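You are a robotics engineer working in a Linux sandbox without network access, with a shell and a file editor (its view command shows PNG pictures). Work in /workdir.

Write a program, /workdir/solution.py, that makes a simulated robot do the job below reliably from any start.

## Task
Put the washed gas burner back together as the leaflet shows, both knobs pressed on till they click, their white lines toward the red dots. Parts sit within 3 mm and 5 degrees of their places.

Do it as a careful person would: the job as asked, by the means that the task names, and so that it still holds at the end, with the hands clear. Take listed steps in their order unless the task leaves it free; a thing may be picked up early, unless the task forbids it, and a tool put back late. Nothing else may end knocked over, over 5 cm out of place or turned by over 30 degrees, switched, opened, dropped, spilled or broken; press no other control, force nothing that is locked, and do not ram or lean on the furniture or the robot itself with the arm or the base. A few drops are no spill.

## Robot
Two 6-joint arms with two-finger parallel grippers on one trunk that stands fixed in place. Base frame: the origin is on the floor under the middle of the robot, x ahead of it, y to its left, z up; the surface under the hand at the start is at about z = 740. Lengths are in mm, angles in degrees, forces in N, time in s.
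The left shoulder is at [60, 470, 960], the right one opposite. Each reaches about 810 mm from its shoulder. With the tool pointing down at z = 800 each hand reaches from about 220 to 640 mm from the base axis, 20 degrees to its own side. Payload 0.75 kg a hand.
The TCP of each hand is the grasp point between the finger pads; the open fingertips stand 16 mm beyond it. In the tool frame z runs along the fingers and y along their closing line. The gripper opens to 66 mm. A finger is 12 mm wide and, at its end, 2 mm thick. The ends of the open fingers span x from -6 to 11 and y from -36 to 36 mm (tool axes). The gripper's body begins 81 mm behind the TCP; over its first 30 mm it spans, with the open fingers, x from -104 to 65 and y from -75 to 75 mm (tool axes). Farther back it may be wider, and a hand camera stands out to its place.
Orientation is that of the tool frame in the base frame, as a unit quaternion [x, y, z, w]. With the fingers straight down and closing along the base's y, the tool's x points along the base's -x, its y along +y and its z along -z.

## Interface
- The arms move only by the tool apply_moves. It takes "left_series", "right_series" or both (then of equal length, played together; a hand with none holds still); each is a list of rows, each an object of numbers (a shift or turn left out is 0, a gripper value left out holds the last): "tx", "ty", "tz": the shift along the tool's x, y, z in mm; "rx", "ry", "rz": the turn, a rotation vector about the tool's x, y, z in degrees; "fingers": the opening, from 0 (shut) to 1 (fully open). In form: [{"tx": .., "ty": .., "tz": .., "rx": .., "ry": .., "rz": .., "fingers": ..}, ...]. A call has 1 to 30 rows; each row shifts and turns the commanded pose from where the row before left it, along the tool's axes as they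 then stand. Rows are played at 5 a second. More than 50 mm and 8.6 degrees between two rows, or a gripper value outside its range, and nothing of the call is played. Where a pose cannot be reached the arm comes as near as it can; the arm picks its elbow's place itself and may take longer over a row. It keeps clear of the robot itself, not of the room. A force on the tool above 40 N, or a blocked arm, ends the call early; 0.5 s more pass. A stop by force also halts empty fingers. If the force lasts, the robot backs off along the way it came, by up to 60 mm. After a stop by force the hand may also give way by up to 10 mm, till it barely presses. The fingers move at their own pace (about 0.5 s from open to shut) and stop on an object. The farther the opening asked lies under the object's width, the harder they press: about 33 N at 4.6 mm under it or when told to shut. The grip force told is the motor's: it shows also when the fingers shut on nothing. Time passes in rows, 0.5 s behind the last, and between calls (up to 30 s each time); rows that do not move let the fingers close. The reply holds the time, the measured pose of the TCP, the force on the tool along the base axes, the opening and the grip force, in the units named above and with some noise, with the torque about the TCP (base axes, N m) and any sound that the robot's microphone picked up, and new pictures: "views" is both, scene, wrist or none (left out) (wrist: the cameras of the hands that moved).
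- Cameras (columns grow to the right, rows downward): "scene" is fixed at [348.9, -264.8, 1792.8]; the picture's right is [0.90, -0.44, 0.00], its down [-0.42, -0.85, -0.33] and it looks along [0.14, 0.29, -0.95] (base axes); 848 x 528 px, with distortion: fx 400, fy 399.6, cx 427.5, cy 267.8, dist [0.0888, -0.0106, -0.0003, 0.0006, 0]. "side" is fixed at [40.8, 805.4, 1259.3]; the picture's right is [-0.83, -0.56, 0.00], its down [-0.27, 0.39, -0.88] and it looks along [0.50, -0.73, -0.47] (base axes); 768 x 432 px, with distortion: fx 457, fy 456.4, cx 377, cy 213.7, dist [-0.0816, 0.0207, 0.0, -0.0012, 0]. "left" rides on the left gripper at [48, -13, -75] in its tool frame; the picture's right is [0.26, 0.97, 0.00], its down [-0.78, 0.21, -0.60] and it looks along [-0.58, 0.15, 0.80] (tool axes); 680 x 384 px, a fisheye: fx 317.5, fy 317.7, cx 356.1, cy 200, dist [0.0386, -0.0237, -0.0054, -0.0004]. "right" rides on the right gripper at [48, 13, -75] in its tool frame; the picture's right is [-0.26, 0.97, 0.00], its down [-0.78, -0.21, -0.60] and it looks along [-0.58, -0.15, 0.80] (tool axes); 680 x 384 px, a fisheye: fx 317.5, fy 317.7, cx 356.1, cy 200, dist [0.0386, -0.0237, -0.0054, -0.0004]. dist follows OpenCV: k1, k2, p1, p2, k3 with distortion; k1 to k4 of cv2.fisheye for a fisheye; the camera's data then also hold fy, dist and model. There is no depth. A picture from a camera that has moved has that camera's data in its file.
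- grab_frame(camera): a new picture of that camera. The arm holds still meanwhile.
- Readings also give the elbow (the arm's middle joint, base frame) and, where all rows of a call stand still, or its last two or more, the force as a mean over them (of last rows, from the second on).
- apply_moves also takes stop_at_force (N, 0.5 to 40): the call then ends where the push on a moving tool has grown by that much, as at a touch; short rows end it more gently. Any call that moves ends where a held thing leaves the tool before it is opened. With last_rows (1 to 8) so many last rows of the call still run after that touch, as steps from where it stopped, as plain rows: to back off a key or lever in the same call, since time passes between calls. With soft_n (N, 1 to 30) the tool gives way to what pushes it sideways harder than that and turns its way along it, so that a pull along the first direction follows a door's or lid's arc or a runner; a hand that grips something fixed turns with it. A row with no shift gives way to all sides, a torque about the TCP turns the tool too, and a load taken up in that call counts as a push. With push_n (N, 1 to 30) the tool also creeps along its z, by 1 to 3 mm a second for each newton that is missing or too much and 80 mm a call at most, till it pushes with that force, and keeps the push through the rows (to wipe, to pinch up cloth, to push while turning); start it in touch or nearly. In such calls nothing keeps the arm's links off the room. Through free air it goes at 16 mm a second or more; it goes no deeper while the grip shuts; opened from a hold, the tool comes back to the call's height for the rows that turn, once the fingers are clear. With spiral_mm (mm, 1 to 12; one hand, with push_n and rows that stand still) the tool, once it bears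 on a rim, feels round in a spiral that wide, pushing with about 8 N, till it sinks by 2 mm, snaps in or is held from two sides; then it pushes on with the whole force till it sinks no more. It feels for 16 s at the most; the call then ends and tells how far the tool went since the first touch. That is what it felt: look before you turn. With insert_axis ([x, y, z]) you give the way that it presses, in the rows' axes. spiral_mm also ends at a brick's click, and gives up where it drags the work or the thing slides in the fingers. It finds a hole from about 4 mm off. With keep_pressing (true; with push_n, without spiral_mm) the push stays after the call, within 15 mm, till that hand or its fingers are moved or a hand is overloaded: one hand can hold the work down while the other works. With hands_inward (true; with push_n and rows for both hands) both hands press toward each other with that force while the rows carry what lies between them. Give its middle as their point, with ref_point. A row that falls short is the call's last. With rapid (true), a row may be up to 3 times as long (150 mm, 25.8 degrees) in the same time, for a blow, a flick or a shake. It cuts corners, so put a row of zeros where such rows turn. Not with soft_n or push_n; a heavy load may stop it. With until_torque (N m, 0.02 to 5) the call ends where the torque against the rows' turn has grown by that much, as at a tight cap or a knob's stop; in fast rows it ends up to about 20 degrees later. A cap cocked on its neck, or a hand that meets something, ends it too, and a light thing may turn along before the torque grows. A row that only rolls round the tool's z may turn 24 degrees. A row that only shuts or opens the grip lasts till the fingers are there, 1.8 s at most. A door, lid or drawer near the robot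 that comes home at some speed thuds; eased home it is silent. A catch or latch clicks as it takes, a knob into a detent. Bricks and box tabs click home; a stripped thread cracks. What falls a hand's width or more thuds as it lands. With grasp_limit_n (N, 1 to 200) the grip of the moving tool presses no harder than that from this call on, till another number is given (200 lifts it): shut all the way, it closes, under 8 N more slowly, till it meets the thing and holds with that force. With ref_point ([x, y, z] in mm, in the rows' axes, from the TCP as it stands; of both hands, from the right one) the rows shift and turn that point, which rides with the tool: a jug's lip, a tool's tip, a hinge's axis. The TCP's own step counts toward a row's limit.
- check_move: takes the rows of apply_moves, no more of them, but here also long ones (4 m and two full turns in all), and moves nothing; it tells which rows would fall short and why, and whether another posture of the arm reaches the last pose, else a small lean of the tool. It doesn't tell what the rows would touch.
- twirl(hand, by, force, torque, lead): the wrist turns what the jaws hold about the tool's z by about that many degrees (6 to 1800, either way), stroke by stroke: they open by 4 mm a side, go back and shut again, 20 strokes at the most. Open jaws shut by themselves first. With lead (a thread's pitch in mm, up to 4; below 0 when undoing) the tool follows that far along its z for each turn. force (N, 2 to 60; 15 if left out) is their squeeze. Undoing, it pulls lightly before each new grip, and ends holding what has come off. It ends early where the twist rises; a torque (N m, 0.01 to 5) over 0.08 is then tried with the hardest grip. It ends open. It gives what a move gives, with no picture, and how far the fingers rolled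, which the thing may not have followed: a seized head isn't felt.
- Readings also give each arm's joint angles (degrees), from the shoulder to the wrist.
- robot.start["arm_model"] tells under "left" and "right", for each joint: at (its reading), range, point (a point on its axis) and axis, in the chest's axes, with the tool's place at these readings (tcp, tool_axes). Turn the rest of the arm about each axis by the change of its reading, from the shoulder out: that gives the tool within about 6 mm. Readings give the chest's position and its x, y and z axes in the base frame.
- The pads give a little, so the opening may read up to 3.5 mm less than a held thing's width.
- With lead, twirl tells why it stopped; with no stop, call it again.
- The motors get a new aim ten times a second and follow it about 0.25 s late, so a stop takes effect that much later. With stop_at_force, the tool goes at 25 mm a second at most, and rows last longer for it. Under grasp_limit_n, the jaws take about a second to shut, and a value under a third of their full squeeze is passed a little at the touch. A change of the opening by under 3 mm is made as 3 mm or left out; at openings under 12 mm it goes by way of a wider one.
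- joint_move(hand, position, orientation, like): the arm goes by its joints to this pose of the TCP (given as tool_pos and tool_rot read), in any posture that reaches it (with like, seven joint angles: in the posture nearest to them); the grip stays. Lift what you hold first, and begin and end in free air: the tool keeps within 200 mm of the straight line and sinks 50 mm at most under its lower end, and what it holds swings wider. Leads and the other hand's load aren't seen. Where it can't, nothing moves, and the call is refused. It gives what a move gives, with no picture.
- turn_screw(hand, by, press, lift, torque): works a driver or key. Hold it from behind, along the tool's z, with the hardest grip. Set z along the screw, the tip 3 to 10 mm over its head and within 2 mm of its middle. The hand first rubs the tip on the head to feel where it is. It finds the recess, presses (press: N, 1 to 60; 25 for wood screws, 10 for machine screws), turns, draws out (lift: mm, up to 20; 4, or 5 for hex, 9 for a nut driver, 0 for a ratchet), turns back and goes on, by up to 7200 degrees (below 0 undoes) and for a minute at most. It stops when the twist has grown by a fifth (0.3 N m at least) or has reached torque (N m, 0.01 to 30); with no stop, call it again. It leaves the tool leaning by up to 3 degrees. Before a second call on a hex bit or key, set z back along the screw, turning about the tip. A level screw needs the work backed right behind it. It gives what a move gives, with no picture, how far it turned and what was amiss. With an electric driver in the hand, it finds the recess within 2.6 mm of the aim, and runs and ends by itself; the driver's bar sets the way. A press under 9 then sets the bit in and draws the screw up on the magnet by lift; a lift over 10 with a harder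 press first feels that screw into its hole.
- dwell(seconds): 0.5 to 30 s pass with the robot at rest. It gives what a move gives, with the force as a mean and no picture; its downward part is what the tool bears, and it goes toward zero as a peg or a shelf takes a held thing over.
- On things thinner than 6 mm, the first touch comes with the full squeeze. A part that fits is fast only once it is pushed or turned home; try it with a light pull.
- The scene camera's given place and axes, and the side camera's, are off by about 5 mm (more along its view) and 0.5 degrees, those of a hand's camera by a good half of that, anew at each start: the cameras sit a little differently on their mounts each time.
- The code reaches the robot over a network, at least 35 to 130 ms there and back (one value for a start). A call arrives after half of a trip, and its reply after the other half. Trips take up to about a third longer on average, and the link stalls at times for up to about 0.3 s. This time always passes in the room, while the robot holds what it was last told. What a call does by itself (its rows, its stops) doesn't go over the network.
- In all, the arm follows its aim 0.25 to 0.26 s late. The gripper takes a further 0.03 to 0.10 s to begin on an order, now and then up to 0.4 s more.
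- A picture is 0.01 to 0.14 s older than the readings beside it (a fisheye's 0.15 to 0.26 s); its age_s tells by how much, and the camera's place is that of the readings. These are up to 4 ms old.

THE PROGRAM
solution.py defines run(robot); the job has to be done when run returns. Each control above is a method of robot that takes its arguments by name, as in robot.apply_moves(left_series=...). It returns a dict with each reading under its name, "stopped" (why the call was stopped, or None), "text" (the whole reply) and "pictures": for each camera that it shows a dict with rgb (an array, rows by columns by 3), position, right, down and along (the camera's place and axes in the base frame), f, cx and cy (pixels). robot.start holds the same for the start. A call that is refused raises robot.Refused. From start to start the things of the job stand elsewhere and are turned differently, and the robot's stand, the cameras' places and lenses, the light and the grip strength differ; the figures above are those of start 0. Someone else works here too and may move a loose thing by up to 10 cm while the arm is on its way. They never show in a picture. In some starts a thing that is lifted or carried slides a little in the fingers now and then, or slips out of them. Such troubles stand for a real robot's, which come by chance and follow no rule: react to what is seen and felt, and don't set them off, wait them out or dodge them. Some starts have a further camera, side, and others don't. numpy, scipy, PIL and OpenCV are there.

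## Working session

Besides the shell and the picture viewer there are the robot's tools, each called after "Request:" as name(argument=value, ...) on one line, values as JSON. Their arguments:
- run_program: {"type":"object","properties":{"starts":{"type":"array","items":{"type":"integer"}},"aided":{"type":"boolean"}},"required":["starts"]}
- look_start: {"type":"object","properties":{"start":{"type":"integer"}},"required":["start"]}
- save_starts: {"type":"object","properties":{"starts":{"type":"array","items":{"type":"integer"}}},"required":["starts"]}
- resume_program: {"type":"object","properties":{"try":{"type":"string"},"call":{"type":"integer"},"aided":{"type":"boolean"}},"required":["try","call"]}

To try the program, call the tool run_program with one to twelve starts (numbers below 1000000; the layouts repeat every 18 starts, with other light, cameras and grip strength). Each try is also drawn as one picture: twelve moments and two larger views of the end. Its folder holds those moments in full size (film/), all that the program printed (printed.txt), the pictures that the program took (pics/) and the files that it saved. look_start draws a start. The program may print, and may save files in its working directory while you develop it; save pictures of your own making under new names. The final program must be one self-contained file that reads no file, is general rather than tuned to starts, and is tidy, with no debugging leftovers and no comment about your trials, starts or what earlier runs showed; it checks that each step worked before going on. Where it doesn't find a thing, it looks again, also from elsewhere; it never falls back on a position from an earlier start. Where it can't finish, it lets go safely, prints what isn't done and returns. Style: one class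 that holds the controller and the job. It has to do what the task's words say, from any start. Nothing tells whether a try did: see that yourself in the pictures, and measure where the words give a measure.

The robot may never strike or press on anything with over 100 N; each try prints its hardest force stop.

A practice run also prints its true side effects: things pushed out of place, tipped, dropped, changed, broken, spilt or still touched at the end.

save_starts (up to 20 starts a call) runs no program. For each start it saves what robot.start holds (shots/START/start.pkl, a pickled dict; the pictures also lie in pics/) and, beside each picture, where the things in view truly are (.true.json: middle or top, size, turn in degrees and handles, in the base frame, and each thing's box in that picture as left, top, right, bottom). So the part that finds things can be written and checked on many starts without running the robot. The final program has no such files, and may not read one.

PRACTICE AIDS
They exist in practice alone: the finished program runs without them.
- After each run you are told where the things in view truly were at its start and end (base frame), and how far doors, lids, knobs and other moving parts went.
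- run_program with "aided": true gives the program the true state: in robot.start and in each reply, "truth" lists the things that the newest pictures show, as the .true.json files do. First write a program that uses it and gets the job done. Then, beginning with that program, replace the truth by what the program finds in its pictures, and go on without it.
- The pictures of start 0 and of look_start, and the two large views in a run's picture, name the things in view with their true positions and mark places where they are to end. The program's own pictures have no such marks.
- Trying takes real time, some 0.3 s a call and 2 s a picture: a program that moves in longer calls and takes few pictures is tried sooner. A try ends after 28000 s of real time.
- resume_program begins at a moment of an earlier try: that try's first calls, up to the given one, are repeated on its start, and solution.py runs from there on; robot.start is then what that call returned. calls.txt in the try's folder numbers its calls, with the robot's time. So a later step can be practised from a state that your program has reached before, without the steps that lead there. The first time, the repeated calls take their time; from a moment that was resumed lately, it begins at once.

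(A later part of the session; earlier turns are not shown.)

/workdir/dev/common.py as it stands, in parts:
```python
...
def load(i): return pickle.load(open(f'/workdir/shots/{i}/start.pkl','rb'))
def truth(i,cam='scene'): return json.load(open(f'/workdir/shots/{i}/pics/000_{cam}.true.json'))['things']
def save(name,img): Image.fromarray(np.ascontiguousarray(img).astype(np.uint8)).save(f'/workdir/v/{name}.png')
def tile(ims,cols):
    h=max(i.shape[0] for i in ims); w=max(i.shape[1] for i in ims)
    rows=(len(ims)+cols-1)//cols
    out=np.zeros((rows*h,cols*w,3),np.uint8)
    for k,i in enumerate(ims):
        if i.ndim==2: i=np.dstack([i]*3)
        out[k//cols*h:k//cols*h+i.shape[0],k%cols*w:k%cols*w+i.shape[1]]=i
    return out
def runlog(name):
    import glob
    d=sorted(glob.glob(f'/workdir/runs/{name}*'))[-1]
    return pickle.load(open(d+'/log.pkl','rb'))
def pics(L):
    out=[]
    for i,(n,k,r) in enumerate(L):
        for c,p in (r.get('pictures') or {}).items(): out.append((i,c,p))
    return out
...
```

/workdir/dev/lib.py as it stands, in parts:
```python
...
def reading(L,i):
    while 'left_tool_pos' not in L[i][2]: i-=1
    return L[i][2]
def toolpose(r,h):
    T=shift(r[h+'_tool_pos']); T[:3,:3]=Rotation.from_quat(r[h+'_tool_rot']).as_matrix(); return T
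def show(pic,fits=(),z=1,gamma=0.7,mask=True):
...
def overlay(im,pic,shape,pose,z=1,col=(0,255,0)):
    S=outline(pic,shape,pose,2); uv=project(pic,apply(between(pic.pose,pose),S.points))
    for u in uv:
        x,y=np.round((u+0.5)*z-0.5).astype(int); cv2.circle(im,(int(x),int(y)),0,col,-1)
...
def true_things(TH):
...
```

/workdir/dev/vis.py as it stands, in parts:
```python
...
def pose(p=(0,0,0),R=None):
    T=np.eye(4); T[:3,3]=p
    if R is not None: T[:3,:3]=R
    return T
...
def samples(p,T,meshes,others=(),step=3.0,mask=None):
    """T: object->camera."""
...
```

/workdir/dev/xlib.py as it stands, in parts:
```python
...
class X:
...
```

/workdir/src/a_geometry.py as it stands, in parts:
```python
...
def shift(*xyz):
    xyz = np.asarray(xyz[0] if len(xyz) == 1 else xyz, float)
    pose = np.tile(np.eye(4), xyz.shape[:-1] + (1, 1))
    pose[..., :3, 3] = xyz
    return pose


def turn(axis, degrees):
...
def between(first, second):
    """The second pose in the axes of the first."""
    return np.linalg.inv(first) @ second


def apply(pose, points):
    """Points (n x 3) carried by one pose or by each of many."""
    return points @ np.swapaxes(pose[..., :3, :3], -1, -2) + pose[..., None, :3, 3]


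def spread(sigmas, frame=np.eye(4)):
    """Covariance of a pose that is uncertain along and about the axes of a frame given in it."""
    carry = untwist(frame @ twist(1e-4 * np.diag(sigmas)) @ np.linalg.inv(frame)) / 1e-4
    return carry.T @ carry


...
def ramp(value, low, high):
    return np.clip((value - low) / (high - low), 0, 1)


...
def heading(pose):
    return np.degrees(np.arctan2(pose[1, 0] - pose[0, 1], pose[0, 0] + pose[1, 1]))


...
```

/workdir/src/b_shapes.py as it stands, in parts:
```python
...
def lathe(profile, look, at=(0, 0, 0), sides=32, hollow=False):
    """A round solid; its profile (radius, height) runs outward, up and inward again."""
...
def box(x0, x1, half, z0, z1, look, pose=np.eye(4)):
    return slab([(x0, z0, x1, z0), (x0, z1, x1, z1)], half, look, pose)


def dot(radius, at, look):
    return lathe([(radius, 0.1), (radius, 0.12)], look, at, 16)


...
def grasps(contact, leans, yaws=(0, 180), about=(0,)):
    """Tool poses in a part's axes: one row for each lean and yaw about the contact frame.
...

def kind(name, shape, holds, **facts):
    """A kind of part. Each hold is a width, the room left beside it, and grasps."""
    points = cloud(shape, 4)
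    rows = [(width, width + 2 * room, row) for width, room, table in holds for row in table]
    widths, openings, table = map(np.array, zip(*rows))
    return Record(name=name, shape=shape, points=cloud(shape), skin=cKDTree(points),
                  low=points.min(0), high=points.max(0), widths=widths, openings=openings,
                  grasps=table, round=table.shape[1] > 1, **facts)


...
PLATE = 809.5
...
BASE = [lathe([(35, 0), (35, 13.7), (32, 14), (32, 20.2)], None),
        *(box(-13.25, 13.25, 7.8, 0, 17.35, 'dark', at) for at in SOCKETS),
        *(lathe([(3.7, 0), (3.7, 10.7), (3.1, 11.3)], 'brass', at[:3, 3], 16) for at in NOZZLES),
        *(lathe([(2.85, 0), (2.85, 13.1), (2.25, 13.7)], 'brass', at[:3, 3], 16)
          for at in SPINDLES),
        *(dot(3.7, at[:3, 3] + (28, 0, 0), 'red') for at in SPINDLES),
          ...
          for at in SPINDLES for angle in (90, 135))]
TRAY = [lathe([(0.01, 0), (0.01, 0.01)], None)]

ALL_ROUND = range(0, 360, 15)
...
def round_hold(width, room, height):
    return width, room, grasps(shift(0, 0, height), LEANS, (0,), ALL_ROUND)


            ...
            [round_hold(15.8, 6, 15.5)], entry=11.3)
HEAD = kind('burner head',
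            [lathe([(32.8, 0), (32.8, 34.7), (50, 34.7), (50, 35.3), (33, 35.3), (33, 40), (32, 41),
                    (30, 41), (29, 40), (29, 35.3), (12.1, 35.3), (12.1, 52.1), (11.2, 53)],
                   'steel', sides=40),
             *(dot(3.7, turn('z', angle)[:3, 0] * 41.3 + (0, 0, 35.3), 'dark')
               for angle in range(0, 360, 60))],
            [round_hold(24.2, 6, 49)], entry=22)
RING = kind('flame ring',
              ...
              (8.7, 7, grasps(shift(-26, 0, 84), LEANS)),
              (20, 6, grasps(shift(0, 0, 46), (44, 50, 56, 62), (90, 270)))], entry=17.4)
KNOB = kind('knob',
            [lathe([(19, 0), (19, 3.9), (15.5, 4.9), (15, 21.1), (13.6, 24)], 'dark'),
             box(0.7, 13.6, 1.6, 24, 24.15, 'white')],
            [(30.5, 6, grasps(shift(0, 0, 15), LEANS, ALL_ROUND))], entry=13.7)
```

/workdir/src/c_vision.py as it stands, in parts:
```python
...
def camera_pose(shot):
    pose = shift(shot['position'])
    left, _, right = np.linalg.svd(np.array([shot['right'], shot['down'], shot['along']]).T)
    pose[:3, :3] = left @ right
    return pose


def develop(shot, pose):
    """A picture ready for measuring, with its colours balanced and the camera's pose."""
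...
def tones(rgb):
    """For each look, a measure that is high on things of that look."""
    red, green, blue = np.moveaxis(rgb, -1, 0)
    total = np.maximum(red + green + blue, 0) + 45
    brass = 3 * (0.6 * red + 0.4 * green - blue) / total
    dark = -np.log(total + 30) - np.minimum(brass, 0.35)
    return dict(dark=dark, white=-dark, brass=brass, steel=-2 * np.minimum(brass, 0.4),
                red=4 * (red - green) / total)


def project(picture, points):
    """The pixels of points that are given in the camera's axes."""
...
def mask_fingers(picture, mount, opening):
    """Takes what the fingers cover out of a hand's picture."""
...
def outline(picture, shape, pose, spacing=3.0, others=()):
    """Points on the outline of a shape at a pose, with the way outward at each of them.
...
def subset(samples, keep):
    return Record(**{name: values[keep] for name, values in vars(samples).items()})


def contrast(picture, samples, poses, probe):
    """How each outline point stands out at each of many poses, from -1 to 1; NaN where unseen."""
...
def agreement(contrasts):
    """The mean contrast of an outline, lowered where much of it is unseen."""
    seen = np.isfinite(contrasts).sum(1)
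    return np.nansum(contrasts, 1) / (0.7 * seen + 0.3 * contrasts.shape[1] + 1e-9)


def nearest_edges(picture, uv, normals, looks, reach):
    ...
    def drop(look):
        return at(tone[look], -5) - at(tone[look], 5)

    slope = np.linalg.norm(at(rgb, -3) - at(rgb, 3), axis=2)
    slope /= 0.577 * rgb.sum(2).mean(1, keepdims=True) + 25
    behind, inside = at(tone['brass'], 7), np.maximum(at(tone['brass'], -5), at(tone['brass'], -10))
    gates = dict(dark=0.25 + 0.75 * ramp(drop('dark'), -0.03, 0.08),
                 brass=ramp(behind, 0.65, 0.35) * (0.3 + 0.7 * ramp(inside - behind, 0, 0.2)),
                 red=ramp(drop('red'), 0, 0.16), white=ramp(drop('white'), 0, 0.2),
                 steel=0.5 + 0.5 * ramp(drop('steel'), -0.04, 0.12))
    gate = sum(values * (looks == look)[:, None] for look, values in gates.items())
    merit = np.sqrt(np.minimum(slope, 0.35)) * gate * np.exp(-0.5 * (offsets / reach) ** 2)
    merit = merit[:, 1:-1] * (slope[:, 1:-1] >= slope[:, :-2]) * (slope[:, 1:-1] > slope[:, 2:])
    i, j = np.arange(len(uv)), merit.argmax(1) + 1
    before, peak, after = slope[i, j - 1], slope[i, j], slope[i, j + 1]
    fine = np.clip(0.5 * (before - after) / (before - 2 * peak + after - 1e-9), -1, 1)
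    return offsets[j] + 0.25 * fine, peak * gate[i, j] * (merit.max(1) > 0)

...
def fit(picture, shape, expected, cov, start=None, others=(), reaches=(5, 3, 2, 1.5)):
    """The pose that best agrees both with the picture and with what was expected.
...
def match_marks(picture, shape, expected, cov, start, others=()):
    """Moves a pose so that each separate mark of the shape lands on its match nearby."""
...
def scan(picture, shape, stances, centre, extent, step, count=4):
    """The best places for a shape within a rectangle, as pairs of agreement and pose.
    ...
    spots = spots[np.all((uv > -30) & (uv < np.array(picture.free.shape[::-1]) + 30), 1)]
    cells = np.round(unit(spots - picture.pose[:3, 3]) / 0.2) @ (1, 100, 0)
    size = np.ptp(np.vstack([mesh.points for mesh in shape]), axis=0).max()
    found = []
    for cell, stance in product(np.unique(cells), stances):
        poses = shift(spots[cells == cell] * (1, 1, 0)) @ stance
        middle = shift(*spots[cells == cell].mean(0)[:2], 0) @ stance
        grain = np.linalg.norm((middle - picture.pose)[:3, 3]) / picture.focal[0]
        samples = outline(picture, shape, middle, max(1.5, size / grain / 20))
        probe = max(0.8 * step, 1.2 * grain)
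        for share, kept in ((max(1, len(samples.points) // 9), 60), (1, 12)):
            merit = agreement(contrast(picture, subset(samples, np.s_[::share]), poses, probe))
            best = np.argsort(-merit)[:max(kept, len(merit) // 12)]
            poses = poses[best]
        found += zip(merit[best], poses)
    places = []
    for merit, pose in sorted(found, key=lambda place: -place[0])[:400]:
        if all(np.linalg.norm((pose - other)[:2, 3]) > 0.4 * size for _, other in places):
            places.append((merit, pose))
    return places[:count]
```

View /workdir/v/a.png

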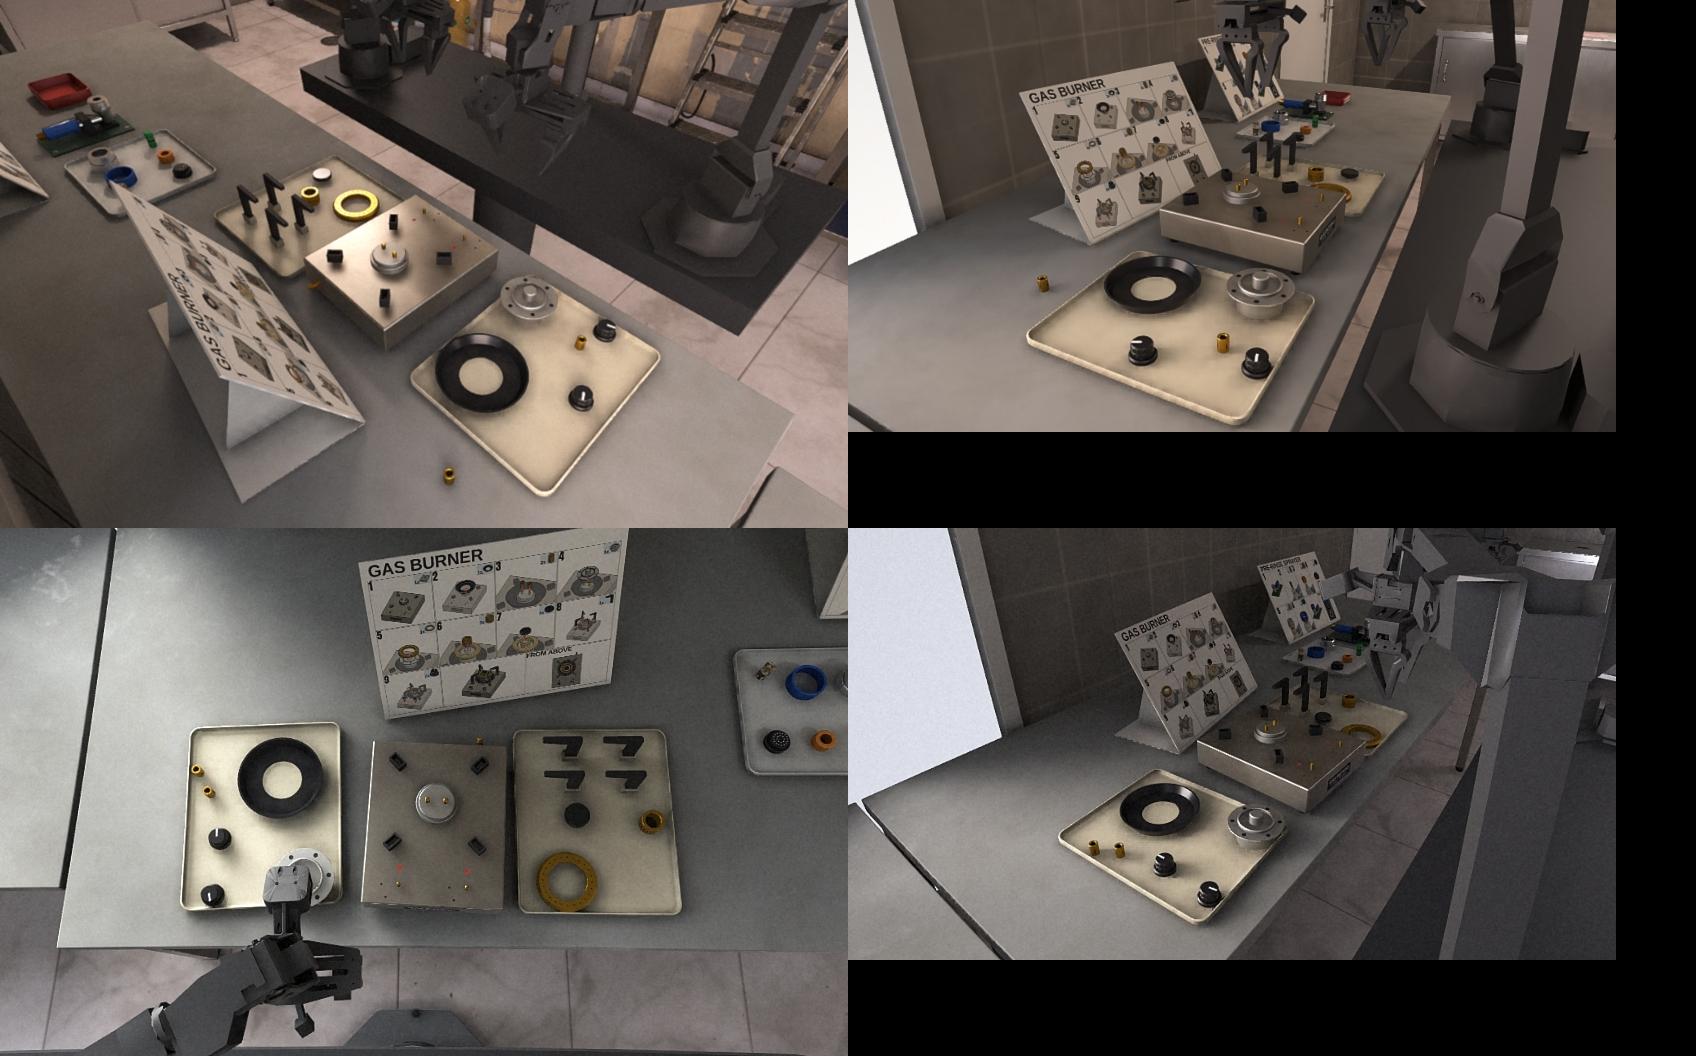

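```bash
cd /workdir/dev; cat > t_l.py <<'E'
from lib import *
from scipy.optimize import least_squares
def tri(i,obs):
    P=load(i)['pictures']; pc={c:develop(P[c],camera_pose(P[c])) for c in('scene','side')}
    f=lambda X: np.concatenate([project(pc[c],apply(np.linalg.inv(pc[c].pose),X[None]))[0]-u for c,u in zip(('scene','side'),obs)])
    s=least_squares(f,np.array([600,0,800.])); print(i,s.x.round(),s.fun.round(1)); return s.x
for o in [((364,423),(1090-848,244)),((219,376),(1019-848,91)),((108,180),(1175-848,62)),((241,501),(1029-848,218))]: tri(12,o)
for o in [((388,718-528),(1180-848,752-528)),((358,562-528),(1115-848,631-528)),((611,683-528),(1257-848,693-528))]: tri(2,o)
P=load(12)['pictures']; pc=develop(P['scene'],camera_pose(P['scene']))
for u in [(299,70),(740,304),(738,335),(303,88)]:
    for z in (780,800,820,840):
        s=least_squares(lambda X: project(pc,apply(np.linalg.inv(pc.pose),np.array([[*X,z]])))[0]-u,[200,0.]); print(u,z,s.x.round(),end='; ')
    print()
E
python t_l.py
```

```text
12 [704. 286. 750.] [ 0.   0.1  0.1 -0.1]
12 [ 850.  262. 1011.] [ 0.   0.1  0.1 -0.1]
12 [ 786. -158. 1008.] [-0.   0.3  0.3 -0.4]
12 [890. 254. 749.] [ 0.1  0.2  0.3 -0.3]
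2 [744.  12. 729.] [-0.3 -0.6  0.7  0.3]
2 [888.  45. 999.] [-0.3 -0.4  0.7  0.3]
2 [ 822. -412.  705.] [ 0.2  0.4 -0.7 -0.3]
(299, 70) 780 [ 113. -697.]; (299, 70) 800 [ 136. -659.]; (299, 70) 820 [ 158. -621.]; (299, 70) 840 [ 181. -583.]; 
(740, 304) 780 [109. 582.]; (740, 304) 800 [132. 583.]; (740, 304) 820 [155. 585.]; (740, 304) 840 [178. 586.]; 
(738, 335) 780 [178. 607.]; (738, 335) 800 [199. 608.]; (738, 335) 820 [220. 609.]; (738, 335) 840 [241. 610.]; 
(303, 88) 780 [ 169. -600.]; (303, 88) 800 [ 191. -565.]; (303, 88) 820 [ 212. -529.]; (303, 88) 840 [ 233. -494.]; 
```

```bash
cd /workdir/src && python - <<'E'
s=open('b_shapes.py').read()
s=s.replace("""TRAY = [lathe([(0.01, 0), (0.01, 0.01)], None)]
""","""GAS_INLET = [box(110, 135, 9, -50, -30, None, shift(0, -70, 0))]
HOLDER = [box(-14, 14, 8.5, 0, 18.5, None)]
TRAY = [box(-165, 165, 135, 0, 12, 'white')]
TRAY_RIM = [*(box(x - 3, x + 3, 135, 11, 13, None) for x in (-162, 162)),
            *(box(-165, 165, 3, 11, 13, None, shift(0, y, 0)) for y in (-132, 132))]
LEAFLET = [box(0, 2, 212, 0, 300, 'white', turn('y', 29.5))]
ROBOT_STAND = [box(175, 190, 590, 780, 848, None)]
""")
s=s.replace("""def kind(name, shape, holds, **facts):
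    \"\"\"A kind of part. Each hold is a width, the room left beside it, and grasps.\"\"\"
""","""def kind(name, shape, holds, entry, marks=None, turns=(0,)):
    \"\"\"A kind of part.

    Each hold is a width, the room left beside it, and grasps. The entry is how far above its seat
    the part can first touch. The marks are what is scanned for, at each of the turns.
    \"\"\"
""").replace("round=table.shape[1] > 1, **facts)","round=table.shape[1] > 1, entry=entry, marks=marks or shape,\n                  turns=turns)")
s=s.replace("""HEAD = kind('burner head',""","""HEAD_DOTS = [dot(3.7, turn('z', angle)[:3, 0] * 41.3 + (0, 0, 35.3), 'dark')
             for angle in range(0, 360, 60)]
HEAD = kind('burner head',""").replace("""'steel', sides=40),
             *(dot(3.7, turn('z', angle)[:3, 0] * 41.3 + (0, 0, 35.3), 'dark')
               for angle in range(0, 360, 60))],
            [round_hold(24.2, 6, 49)], entry=22)""","""'steel', sides=40), *HEAD_DOTS],
            [round_hold(24.2, 6, 49)], entry=22, marks=HEAD_DOTS, turns=range(0, 60, 6))""")
s=s.replace("(90, 270)))], entry=17.4)","(90, 270)))],\n             entry=17.4, turns=range(-102, -77, 6))")
s=s.replace("ALL_ROUND))], entry=13.7)","ALL_ROUND))], entry=13.7,\n            turns=range(0, 360, 20))")
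open('b_shapes.py','w').write(s)
s=open('c_vision.py').read()
s=s.replace("samples = outline(picture, shape, middle, max(1.5, size / grain / 20))","samples = outline(picture, shape, middle, max(1.5, size / grain / 80))")
s=s.replace("""        for share, kept in ((max(1, len(samples.points) // 9), 60), (1, 12)):
            merit = agreement(contrast(picture, subset(samples, np.s_[::share]), poses, probe))
            best = np.argsort(-merit)[:max(kept, len(merit) // 12)]
            poses = poses[best]
""","""        for used, kept in ((11, max(40, len(poses) // 12)), (90, 12)):
            some = subset(samples, np.s_[::len(samples.points) // used + 1])
            merit = agreement(contrast(picture, some, poses, probe))
            best = np.argsort(-merit)[:kept]
            poses = poses[best]
""")
open('c_vision.py','w').write(s)
E
cat > ../dev/t_scan.py <<'E'
from lib import *
import sys
ims=[]
def test(name,s,TT):
    pic=develop(s,camera_pose(s)); B,TH=true_things(TT); im=show(pic,mask=False,z=1)
    t=time.time(); pl=scan(pic,BASE,[shift(0,0,PLATE)@turn('z',a) for a in range(-15,16,5)],(500,0),(200,260),4)
    print(name,'base %.1fs'%(time.time()-t),[(round(float(m),2),(p-B)[:2,3].round().tolist()) for m,p in pl[:2]],end=' ')
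    overlay(im,pic,BASE,pl[0][1],1); off=(pl[0][1]-B)[:2,3]; B=pl[0][1]
    for sg in (1,-1):
        t=time.time(); pl=scan(pic,TRAY,[shift(0,0,740)@turn('z',a) for a in range(-12,13,3)],(B[0,3]-20,B[1,3]+sg*310),(110,100),5)
        f=fit(pic,TRAY,pl[0][1],spread([8,8,.1,.1,.1,2]))
        tt=[t for t in TT if 'tray' in t['name'] and t['centre'][1]*sg>0]
        print('tray %.1fs %.2f q%.2f'%(time.time()-t,pl[0][0],f.quality),(f.pose[:2,3]-off-tt[0]['centre'][:2]).round() if tt else '',round(heading(f.pose)-tt[0]['yaw']-90) if tt else '',end=' '); overlay(im,pic,TRAY,f.pose)
    t=time.time(); pl=scan(pic,LEAFLET,[shift(0,0,742)@turn('z',a) for a in range(-21,22,3)],(B[0,3]+220,B[1,3]),(90,200),8)
    print('leaf %.1fs %.2f'%(time.time()-t,pl[0][0]),between(B,pl[0][1])[:2,3].round(),round(heading(pl[0][1])),end=' '); overlay(im,pic,LEAFLET,pl[0][1])
    for k in (HEAD,KNOB):
        n=sum(a is k for a,_ in TH); t=time.time()
        pl=scan(pic,k.marks,[shift(0,0,744)@turn('z',a) for a in k.turns],(500,270),(250,290),3,n+1)
        d=[min(np.linalg.norm((p-T)[:2,3]-off) for a,T in TH if a is k) for m,p in pl]
        print(' %s %.1fs'%(k.name,time.time()-t),' '.join('%.2f/%d'%(m,x) for (m,p),x in zip(pl,d)),end='')
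    print(); ims.append(cv2.resize(im,(565,352),interpolation=cv2.INTER_AREA))
for i in range(18): test(i,load(i)['pictures']['scene'],truth(i))
for r in ('003_start3','003_start13','004'):
    L=runlog(r); test(r,[p for i,c,p in pics(L) if c=='scene'][-1],L[0][2]['truth'])
save('a',tile(ims[:12],3))
E
cd ../dev; python t_scan.py
```

```text
0 base 0.3s [(0.59, [-1.0, 10.0]), (0.35, [155.0, 138.0])] tray 0.1s 0.39 q0.61 [2. 8.] -1 tray 0.1s 0.89 q0.94 [-1.  1.] 0 leaf 0.1s 0.88 [194.  40.] 9  burner head 0.6s 1.00/2 0.55/202 knob 1.0s 0.79/7 0.71/261 0.68/444
1 base 0.4s [(0.63, [-2.0, -3.0]), (0.32, [130.0, 129.0])] tray 0.1s 0.55 q0.41 [4. 3.] 0 tray 0.1s 0.66 q0.64 [2. 2.] 0 leaf 0.1s 0.82 [187.  89.] 6  burner head 0.6s 1.00/4 0.55/74 knob 1.1s 0.63/297 0.59/398 0.57/541
2 base 0.3s [(0.63, [-2.0, -22.0]), (0.26, [-230.0, 278.0])] tray 0.1s 0.51 q0.58   tray 0.1s 0.84 q0.93   leaf 0.1s 0.92 [227. -93.] 9  burner head 0.6s 0.58/4 0.48/68 knob 1.0s 1.00/2 0.92/2 0.62/298
3 base 0.3s [(0.71, [2.0, 4.0]), (0.27, [146.0, -12.0])] tray 0.1s 0.39 q0.36 [  9. -54.] -5 tray 0.1s 0.55 q0.56 [2. 1.] 0 leaf 0.1s 0.97 [210.  40.] -9  burner head 0.5s 0.99/5 0.45/147 knob 0.9s 0.98/5 0.81/4 0.68/494
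4 base 0.3s [(0.63, [-2.0, -12.0]), (0.29, [190.0, -104.0])] tray 0.1s 0.52 q0.47 [ 1. -6.] 0 tray 0.0s 0.59 q0.59 [-2.  0.] -1 leaf 0.1s 0.72 [234. -40.] 6  burner head 0.6s 0.44/397 0.44/306 knob 1.0s 0.95/2 0.92/3 0.58/393
5 base 0.3s [(0.77, [12.0, 10.0]), (0.37, [-144.0, 130.0])] tray 0.1s 0.41 q0.68 [5. 3.] 0 tray 0.1s 0.68 q0.65 [ 2. -3.] 0 leaf 0.1s 0.88 [203. -90.] 6  burner head 0.5s 0.50/236 0.48/112 knob 1.0s 0.97/1 0.93/4 0.60/315
6 base 0.3s [(0.84, [-1.0, 4.0]), (0.31, [147.0, 152.0])] tray 0.1s 0.23 q0.12 [-68.  45.] 13 tray 0.1s 0.82 q0.59   leaf 0.1s 0.77 [202.  80.] 3  burner head 0.5s 0.51/49 0.49/108 knob 1.0s 1.00/4 0.98/4 0.68/242
7 base 0.3s [(0.57, [2.0, -13.0]), (0.27, [-62.0, -293.0])] tray 0.1s 0.29 q0.56 [ 1. -4.] 0 tray 0.0s 0.61 q0.71 [ 3. -1.] 0 leaf 0.1s 0.88 [209. -26.] 0  burner head 0.5s 0.47/205 0.45/527 knob 1.0s 0.92/3 0.57/456 0.57/472
8 base 0.3s [(0.5, [-20.0, 2.0]), (0.28, [-132.0, 158.0])] tray 0.1s 0.57 q0.48 [2. 2.] 0 tray 0.1s 0.56 q0.56 [2. 3.] 0 leaf 0.0s 0.99 [204. -14.] -6  burner head 0.5s 0.73/0 0.49/72 knob 0.9s 0.92/3 0.92/3 0.65/291
9 base 0.3s [(0.63, [-2.0, -13.0]), (0.3, [-134.0, 259.0])] tray 0.0s 0.43 q0.53 [ 2. -1.] 1 tray 0.0s 0.75 q0.79 [ 4. -2.] 0 leaf 0.1s 0.86 [204.  14.] -3  burner head 0.5s 0.50/80 0.49/363 knob 0.9s 0.96/6 0.95/5 0.64/438
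10 base 0.2s [(0.53, [7.0, 5.0]), (0.3, [-45.0, -147.0])] tray 0.0s 0.59 q0.68 [-1.  3.] 0 tray 0.0s 0.69 q0.65 [ 4. -6.] 1 leaf 0.0s 0.87 [234.  32.] -3  burner head 0.4s 0.99/3 0.51/64 knob 0.8s 0.94/3 0.73/28 0.69/279
11 base 0.3s [(0.87, [5.0, 3.0]), (0.3, [9.0, 143.0])] tray 0.1s 0.54 q0.75 [2. 2.] 0 tray 0.1s 0.66 q0.66 [ 0. -1.] -1 leaf 0.1s 0.87 [218.  -8.] -6  burner head 0.6s 0.52/2 0.48/159 knob 1.0s 0.97/2 0.93/1 0.60/322
12 base 0.3s [(0.76, [-8.0, 1.0]), (0.34, [32.0, -219.0])] tray 0.1s 0.64 q0.81 [1. 3.] -1 tray 0.1s 0.37 q0.40 [-4. 16.] 0 leaf 0.1s 0.88 [186. -24.] -9  burner head 0.5s 0.90/3 0.53/432 knob 1.0s 1.00/4 0.93/5 0.75/514
13 base 0.4s [(0.72, [4.0, -8.0]), (0.26, [-80.0, 192.0])] tray 0.1s 0.37 q0.62 [2. 5.] -1 tray 0.1s 0.91 q0.77 [-4. -0.] 0 leaf 0.1s 0.58 [210.  72.] -6  burner head 0.6s 0.45/75 0.44/20 knob 1.1s 0.94/4 0.90/3 0.65/398
14 base 0.4s [(0.76, [7.0, 3.0]), (0.28, [-141.0, -377.0])] tray 0.1s 0.47 q0.46 [-119.    2.] 1 tray 0.1s 0.61 q0.72 [ 9. -3.] 1 leaf 0.1s 0.75 [258.  32.] 3  burner head 0.5s 0.76/1 0.55/135 knob 1.0s 0.78/3 0.60/41 0.59/428
15 base 0.3s [(0.93, [-2.0, 3.0]), (0.3, [18.0, -137.0])] tray 0.1s 0.54 q0.80 [2. 0.] 0 tray 0.1s 0.86 q0.87 [-1. -2.] 0 leaf 0.1s 0.57 [218. -11.] 12  burner head 0.5s 0.76/3 0.55/403 knob 1.0s 0.99/1 0.87/2 0.59/257
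16 base 0.4s [(0.65, [7.0, -1.0]), (0.28, [51.0, -293.0])] tray 0.0s 0.66 q0.88 [ 2. -1.] 0 tray 0.1s 0.65 q0.82 [-2. -2.] -1 leaf 0.1s 0.81 [245. -51.] -18  burner head 0.6s 0.90/5 0.44/524 knob 1.0s 0.95/3 0.90/4 0.61/449
17 base 0.3s [(0.87, [-1.0, -9.0]), (0.27, [143.0, -97.0])] tray 0.1s 0.25 q0.50 [ 4. -6.] 0 tray 0.1s 0.73 q0.74 [-0.  0.] -1 leaf 0.1s 0.78 [206. -50.] -6  burner head 0.6s 0.54/62 0.54/116 knob 1.0s 0.90/6 0.61/340 0.56/232
003_start3 base 0.3s [(0.78, [2.0, 4.0]), (0.27, [146.0, -12.0])] tray 0.1s 0.39 q0.34 [  9. -54.] -5 tray 0.1s 0.66 q0.64 [-1.  1.] 0 leaf 0.1s 0.97 [210.  40.] -9  burner head 0.5s 0.99/5 0.51/371 knob 1.0s 0.98/5 0.81/4 0.68/494
003_start13 base 0.4s [(0.75, [4.0, -8.0]), (0.28, [-80.0, 192.0])] tray 0.1s 0.37 q0.65 [2. 5.] -1 tray 0.1s 0.89 q0.76 [-4. -0.] 0 leaf 0.1s 0.58 [210.  72.] -6  burner head 0.6s 1.00/1 0.43/441 knob 1.1s 0.94/4 0.90/3 0.64/398
004 base 0.3s [(0.84, [2.0, -9.0]), (0.26, [14.0, -149.0])] tray 0.1s 0.49 q0.86 [1. 0.] 0 tray 0.1s 0.74 q0.89 [ 3. -4.] 0 leaf 0.1s 0.93 [208. -34.] 0  burner head 0.6s 0.99/1 0.53/141 knob 1.0s 0.90/1 0.59/341 0.57/475
```

View /workdir/v/a.png

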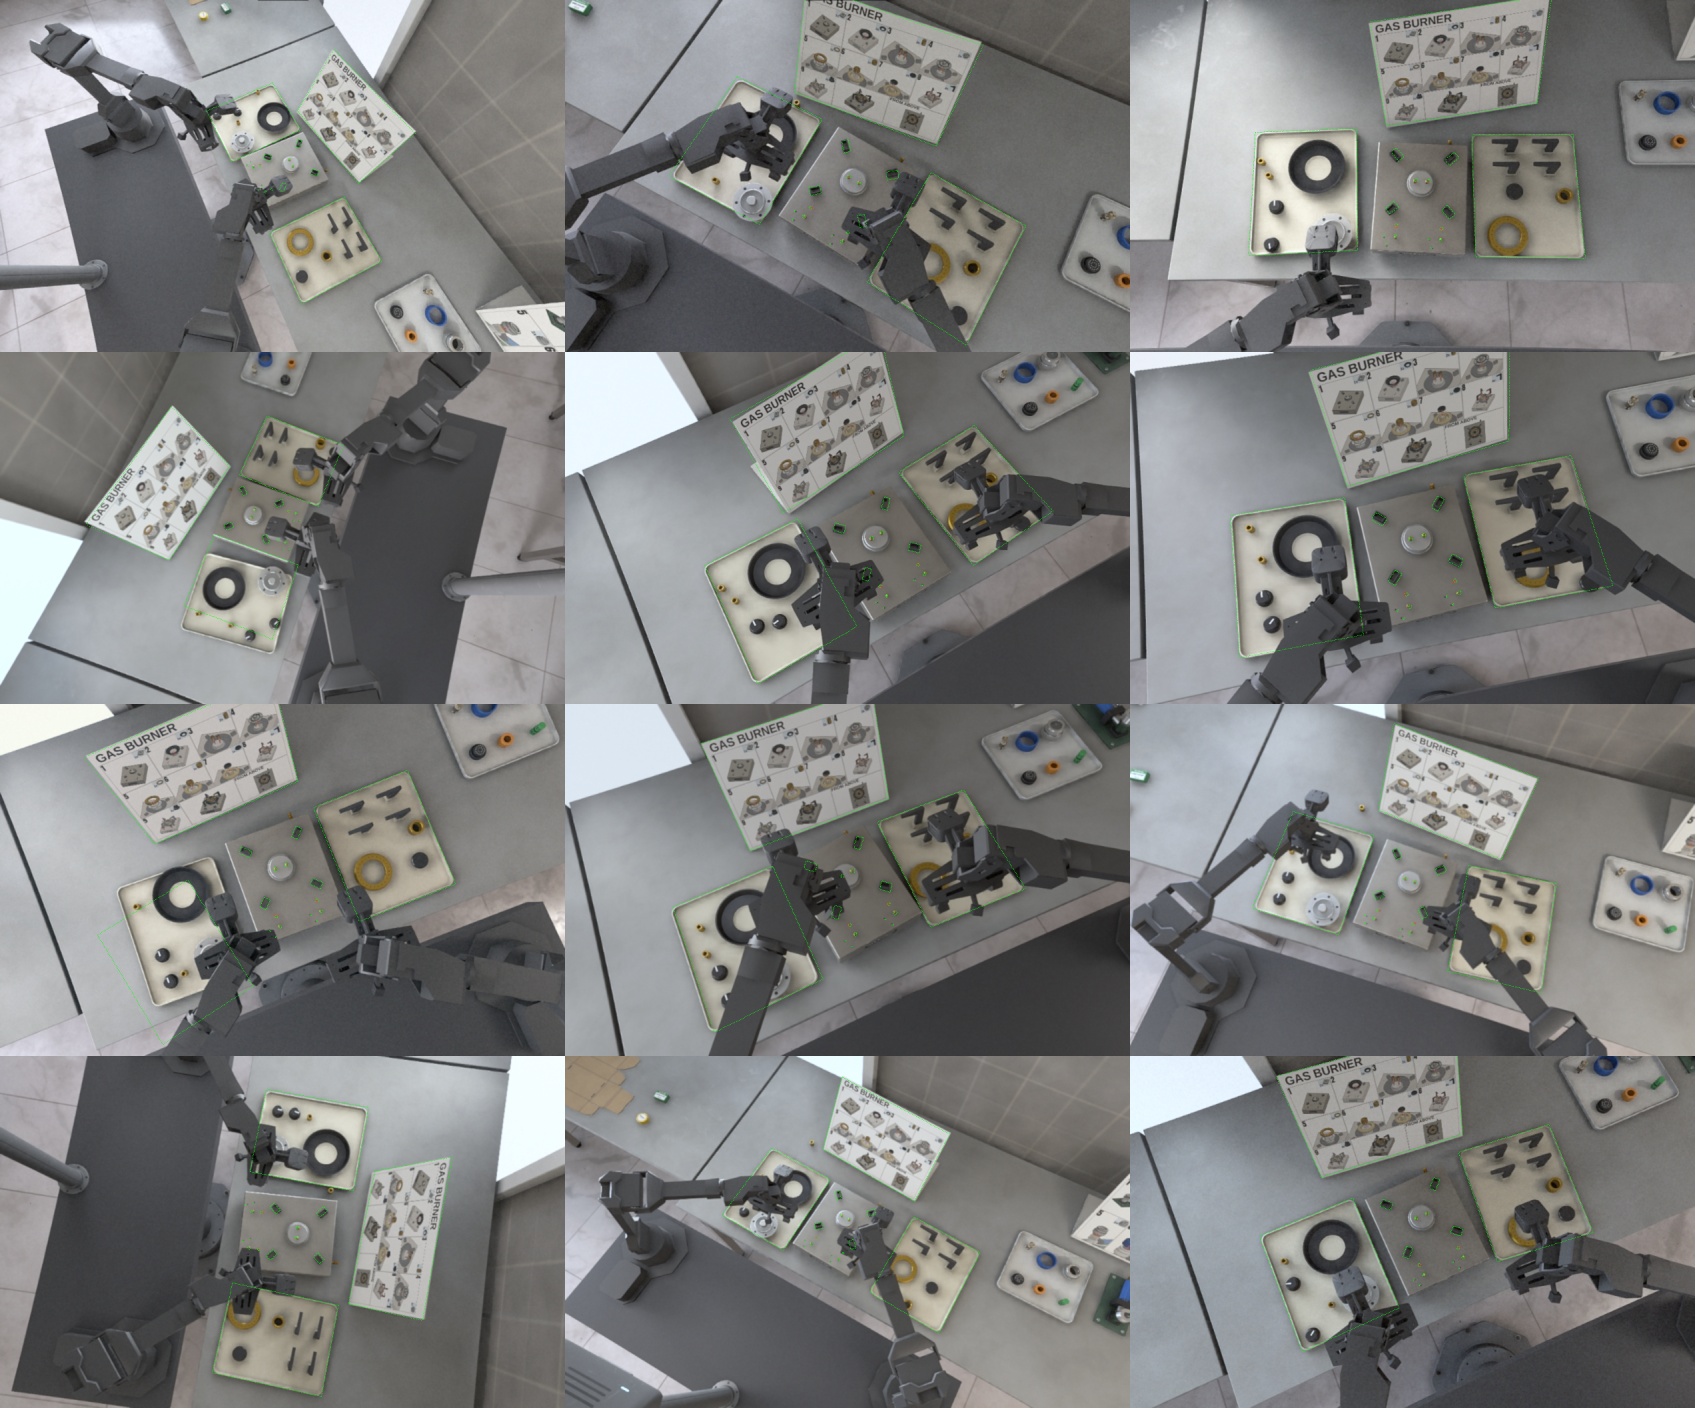

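```bash
cd /workdir/src && python - <<'E'
s=open('b_shapes.py').read()
s=s.replace("TRAY = [box(-165, 165, 135, 0, 12, 'white')]","TRAY = [box(-165, 165, 135, 0, 12, 'cream')]")
open('b_shapes.py','w').write(s)
s=open('c_vision.py').read()
s=s.replace("""    return dict(dark=dark, white=-dark, brass=brass, steel=-2 * np.minimum(brass, 0.4),
                red=4 * (red - green) / total)""","""    cream = 3 * np.minimum(brass, 0.4)
    return dict(dark=dark, white=-dark, brass=brass, cream=cream, steel=-cream,
                red=4 * (red - green) / total)""")
s=s.replace("steel=0.5 + 0.5 * ramp(drop('steel'), -0.04, 0.12))","cream=0.5 + 0.5 * ramp(drop('cream'), -0.06, 0.18),\n                 steel=0.5 + 0.5 * ramp(drop('steel'), -0.06, 0.18))")
open('c_vision.py','w').write(s)
E
cd ../dev; python t_scan.py | cut -c1-150
cat > t_cal.py <<'E'
from lib import *
rng=np.random.default_rng(0)
for run in ('003_start3','003_start13'):
    L=runlog(run); B,_=true_things(L[0][2]['truth']); out=[]
    for i,c,p in pics(L):
        if c not in SHOULDERS or i==0 or reading(L,i)[c+'_opening']<60: continue
        M=between(toolpose(L[0][2],c),camera_pose(L[0][2]['pictures'][c])); t=time.time()
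        pic=develop(p,camera_pose(p)); mask_fingers(pic,M,66)
        B0=shift(*rng.normal(0,10,2),0)@B
        pl=scan(pic,BASE,[shift(0,0,PLATE)@turn('z',heading(B0)+a) for a in range(-9,10,3)],B0[:2,3],(70,70),4,3)
        cov=spread([25,25,15,4,4,5]); R=[]
        for m,st in pl[:1]:
            st=match_marks(pic,BASE,st,cov,st); f=fit(pic,BASE,st,cov,reaches=(3,2,1.5)); R.append(f.quality)
        out.append('%.2f/%.2f'%(pl[0][0],R[0]))
    print(run,' '.join(out),time.time()-t)
E
python t_cal.py
```

```text
0 base 0.4s [(0.59, [-1.0, 10.0]), (0.35, [155.0, 138.0])] tray 0.1s 0.44 q0.80 [2. 1.] -3 tray 0.1s 0.66 q0.94 [-1.  1.] 0 leaf 0.1s 0.88 [194.  40.]
1 base 0.3s [(0.63, [-2.0, -3.0]), (0.32, [130.0, 129.0])] tray 0.1s 0.44 q0.54 [-2. -6.] 0 tray 0.0s 0.54 q0.70 [2. 2.] 0 leaf 0.0s 0.82 [187.  89.] 
2 base 0.3s [(0.63, [-2.0, -22.0]), (0.26, [-230.0, 278.0])] tray 0.1s 0.71 q0.82   tray 0.1s 0.75 q0.93   leaf 0.1s 0.92 [227. -93.] 9  burner head 0
3 base 0.4s [(0.71, [2.0, 4.0]), (0.27, [146.0, -12.0])] tray 0.1s 0.54 q0.94 [1. 3.] 0 tray 0.1s 0.43 q0.54 [4. 4.] 2 leaf 0.1s 0.97 [210.  40.] -9  
4 base 0.4s [(0.63, [-2.0, -12.0]), (0.29, [190.0, -104.0])] tray 0.1s 0.60 q0.64 [-2. -2.] 0 tray 0.0s 0.52 q0.62 [-2.  0.] -1 leaf 0.1s 0.72 [234. -
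5 base 0.4s [(0.77, [12.0, 10.0]), (0.37, [-144.0, 130.0])] tray 0.1s 0.59 q0.65 [2. 1.] 0 tray 0.1s 0.53 q0.53 [ 4. -3.] 0 leaf 0.1s 0.88 [203. -90.]
6 base 0.3s [(0.84, [-1.0, 4.0]), (0.31, [147.0, 152.0])] tray 0.1s 0.51 q0.58 [-0. -4.] 1 tray 0.1s 0.76 q0.59   leaf 0.1s 0.77 [202.  80.] 3  burner
7 base 0.3s [(0.57, [2.0, -13.0]), (0.27, [-62.0, -293.0])] tray 0.1s 0.57 q0.53 [-3.  1.] 0 tray 0.0s 0.43 q0.66 [ 3. -1.] 0 leaf 0.1s 0.88 [209. -26
8 base 0.3s [(0.5, [-20.0, 2.0]), (0.28, [-132.0, 158.0])] tray 0.1s 0.65 q0.62 [-6. -6.] 0 tray 0.1s 0.48 q0.60 [1. 3.] 0 leaf 0.1s 0.99 [204. -14.] 
9 base 0.3s [(0.63, [-2.0, -13.0]), (0.3, [-134.0, 259.0])] tray 0.0s 0.61 q0.81 [ 2. -8.] 1 tray 0.0s 0.63 q0.81 [ 4. -2.] 0 leaf 0.1s 0.86 [204.  14
10 base 0.3s [(0.53, [7.0, 5.0]), (0.3, [-45.0, -147.0])] tray 0.0s 0.59 q0.63 [-3. -3.] 1 tray 0.0s 0.46 q0.67 [ 4. -6.] 1 leaf 0.1s 0.87 [234.  32.]
11 base 0.3s [(0.87, [5.0, 3.0]), (0.3, [9.0, 143.0])] tray 0.1s 0.66 q0.57 [-1. -1.] 0 tray 0.1s 0.55 q0.65 [ 0. -1.] -1 leaf 0.1s 0.87 [218.  -8.] -
12 base 0.3s [(0.76, [-8.0, 1.0]), (0.34, [32.0, -219.0])] tray 0.1s 0.73 q0.79 [ 1. -1.] -1 tray 0.1s 0.50 q0.48 [  3. -31.] -1 leaf 0.1s 0.88 [186. 
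13 base 0.4s [(0.72, [4.0, -8.0]), (0.26, [-80.0, 192.0])] tray 0.1s 0.63 q0.72 [-1. -0.] -1 tray 0.1s 0.61 q0.83 [-4. -1.] -1 leaf 0.1s 0.58 [210.  7
14 base 0.4s [(0.76, [7.0, 3.0]), (0.28, [-141.0, -377.0])] tray 0.1s 0.46 q0.57 [ 0. -5.] -1 tray 0.1s 0.65 q0.75 [ 9. -2.] 2 leaf 0.1s 0.75 [258.  3
15 base 0.3s [(0.93, [-2.0, 3.0]), (0.3, [18.0, -137.0])] tray 0.1s 0.64 q0.75 [-1. -3.] 0 tray 0.1s 0.67 q0.88 [-1. -2.] 0 leaf 0.1s 0.57 [218. -11.]
16 base 0.4s [(0.65, [7.0, -1.0]), (0.28, [51.0, -293.0])] tray 0.0s 0.69 q0.84 [ 2. -5.] 0 tray 0.1s 0.62 q0.78 [ 3. -3.] -1 leaf 0.1s 0.81 [245. -51
17 base 0.3s [(0.87, [-1.0, -9.0]), (0.27, [143.0, -97.0])] tray 0.1s 0.52 q0.59 [1. 0.] 0 tray 0.1s 0.61 q0.82 [-0.  0.] -1 leaf 0.1s 0.78 [206. -50.
003_start3 base 0.3s [(0.78, [2.0, 4.0]), (0.27, [146.0, -12.0])] tray 0.1s 0.54 q0.93 [1. 3.] 0 tray 0.1s 0.52 q0.79 [-1.  1.] 0 leaf 0.1s 0.97 [210.
003_start13 base 0.4s [(0.75, [4.0, -8.0]), (0.28, [-80.0, 192.0])] tray 0.1s 0.65 q0.72 [-1. -0.] -1 tray 0.1s 0.60 q0.79 [-4. -1.] -1 leaf 0.1s 0.58
004 base 0.3s [(0.84, [2.0, -9.0]), (0.26, [14.0, -149.0])] tray 0.1s 0.69 q0.58 [-3. -3.] 0 tray 0.0s 0.49 q0.84 [ 3. -4.] 0 leaf 0.1s 0.93 [208. -34
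003_start3 0.65/0.93 0.41/0.88 0.58/0.86 0.53/0.90 0.50/0.78 0.43/0.80 0.60/0.80 0.62/0.88 0.57/0.84 0.64/0.88 0.60/0.90 0.75/0.89 0.51/0.80 0.70/0.94 0.58/0.97 0.73/0.93 0.32/0.91 0.51/0.90 0.34/0.92 0.62/0.94 0.68/0.96 0.63/0.91 0.59/0.89 0.64/0.89 0.60/0.94 0.69/0.89 0.59/0.89 0.62/0.89 0.66/0.88 0.64/0.92 0.58/0.90 0.64/0.85 0.63/0.85 0.63/0.89 0.59/0.90 0.59/0.90 0.54/0.98 0.41/0.88 0.54/0.96 0.61/0.98 0.81/0.98 0.66/0.90 0.60/0.95 0.37/0.87 0.56/0.96 0.74/0.95 0.55/0.97 0.55/0.96 0.57/0.95 0.58/0.97 0.42/0.86 0.49/0.89 0.62/0.92 0.64/0.97 0.56/0.95 0.57/0.98 0.62/0.96 0.77/0.96 0.56/0.97 0.57/0.96 0.46/0.97 0.62/0.97 0.57/0.95 0.72/0.95 0.54/0.89 0.71/0.90 0.54/0.95 0.55/0.94 0.64/0.95 0.59/0.96 0.53/0.95 0.60/0.94 0.3010139465332031
003_start13 0.78/0.86 0.72/0.84 0.72/0.82 0.70/0.83 0.74/0.81 0.72/0.79 0.68/0.74 0.72/0.80 0.64/0.73 0.64/0.75 0.59/0.73 0.46/0.73 0.65/0.66 0.56/0.68 0.64/0.77 0.54/0.84 0.76/0.86 0.59/0.74 0.56/0.79 0.65/0.74 0.72/0.88 0.66/0.89 0.47/0.53 0.43/0.63 0.45/0.61 0.40/0.65 0.40/0.67 0.38/0.68 0.43/0.71 0.37/0.70 0.42/0.71 0.43/0.65 0.44/0.65 0.49/0.64 0.41/0.64 0.43/0.65 0.75/0.93 0.73/0.88 0.92/0.92 0.78/0.91 0.64/0.89 0.76/0.84 0.76/0.94 0.65/0.89 0.82/0.98 0.79/0.95 0.82/0.94 0.74/0.90 0.73/0.96 0.78/0.93 0.66/0.78 0.68/0.85 0.80/0.91 0.82/0.89 0.79/0.89 0.91/0.95 0.86/0.97 0.81/0.87 0.66/0.91 0.61/0.90 0.67/0.93 0.62/0.90 0.60/0.89 0.68/0.89 0.69/0.93 0.60/0.92 0.66/0.89 0.65/0.87 0.65/0.90 0.64/0.89 0.67/0.89 0.64/0.89 0.3593573570251465
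```

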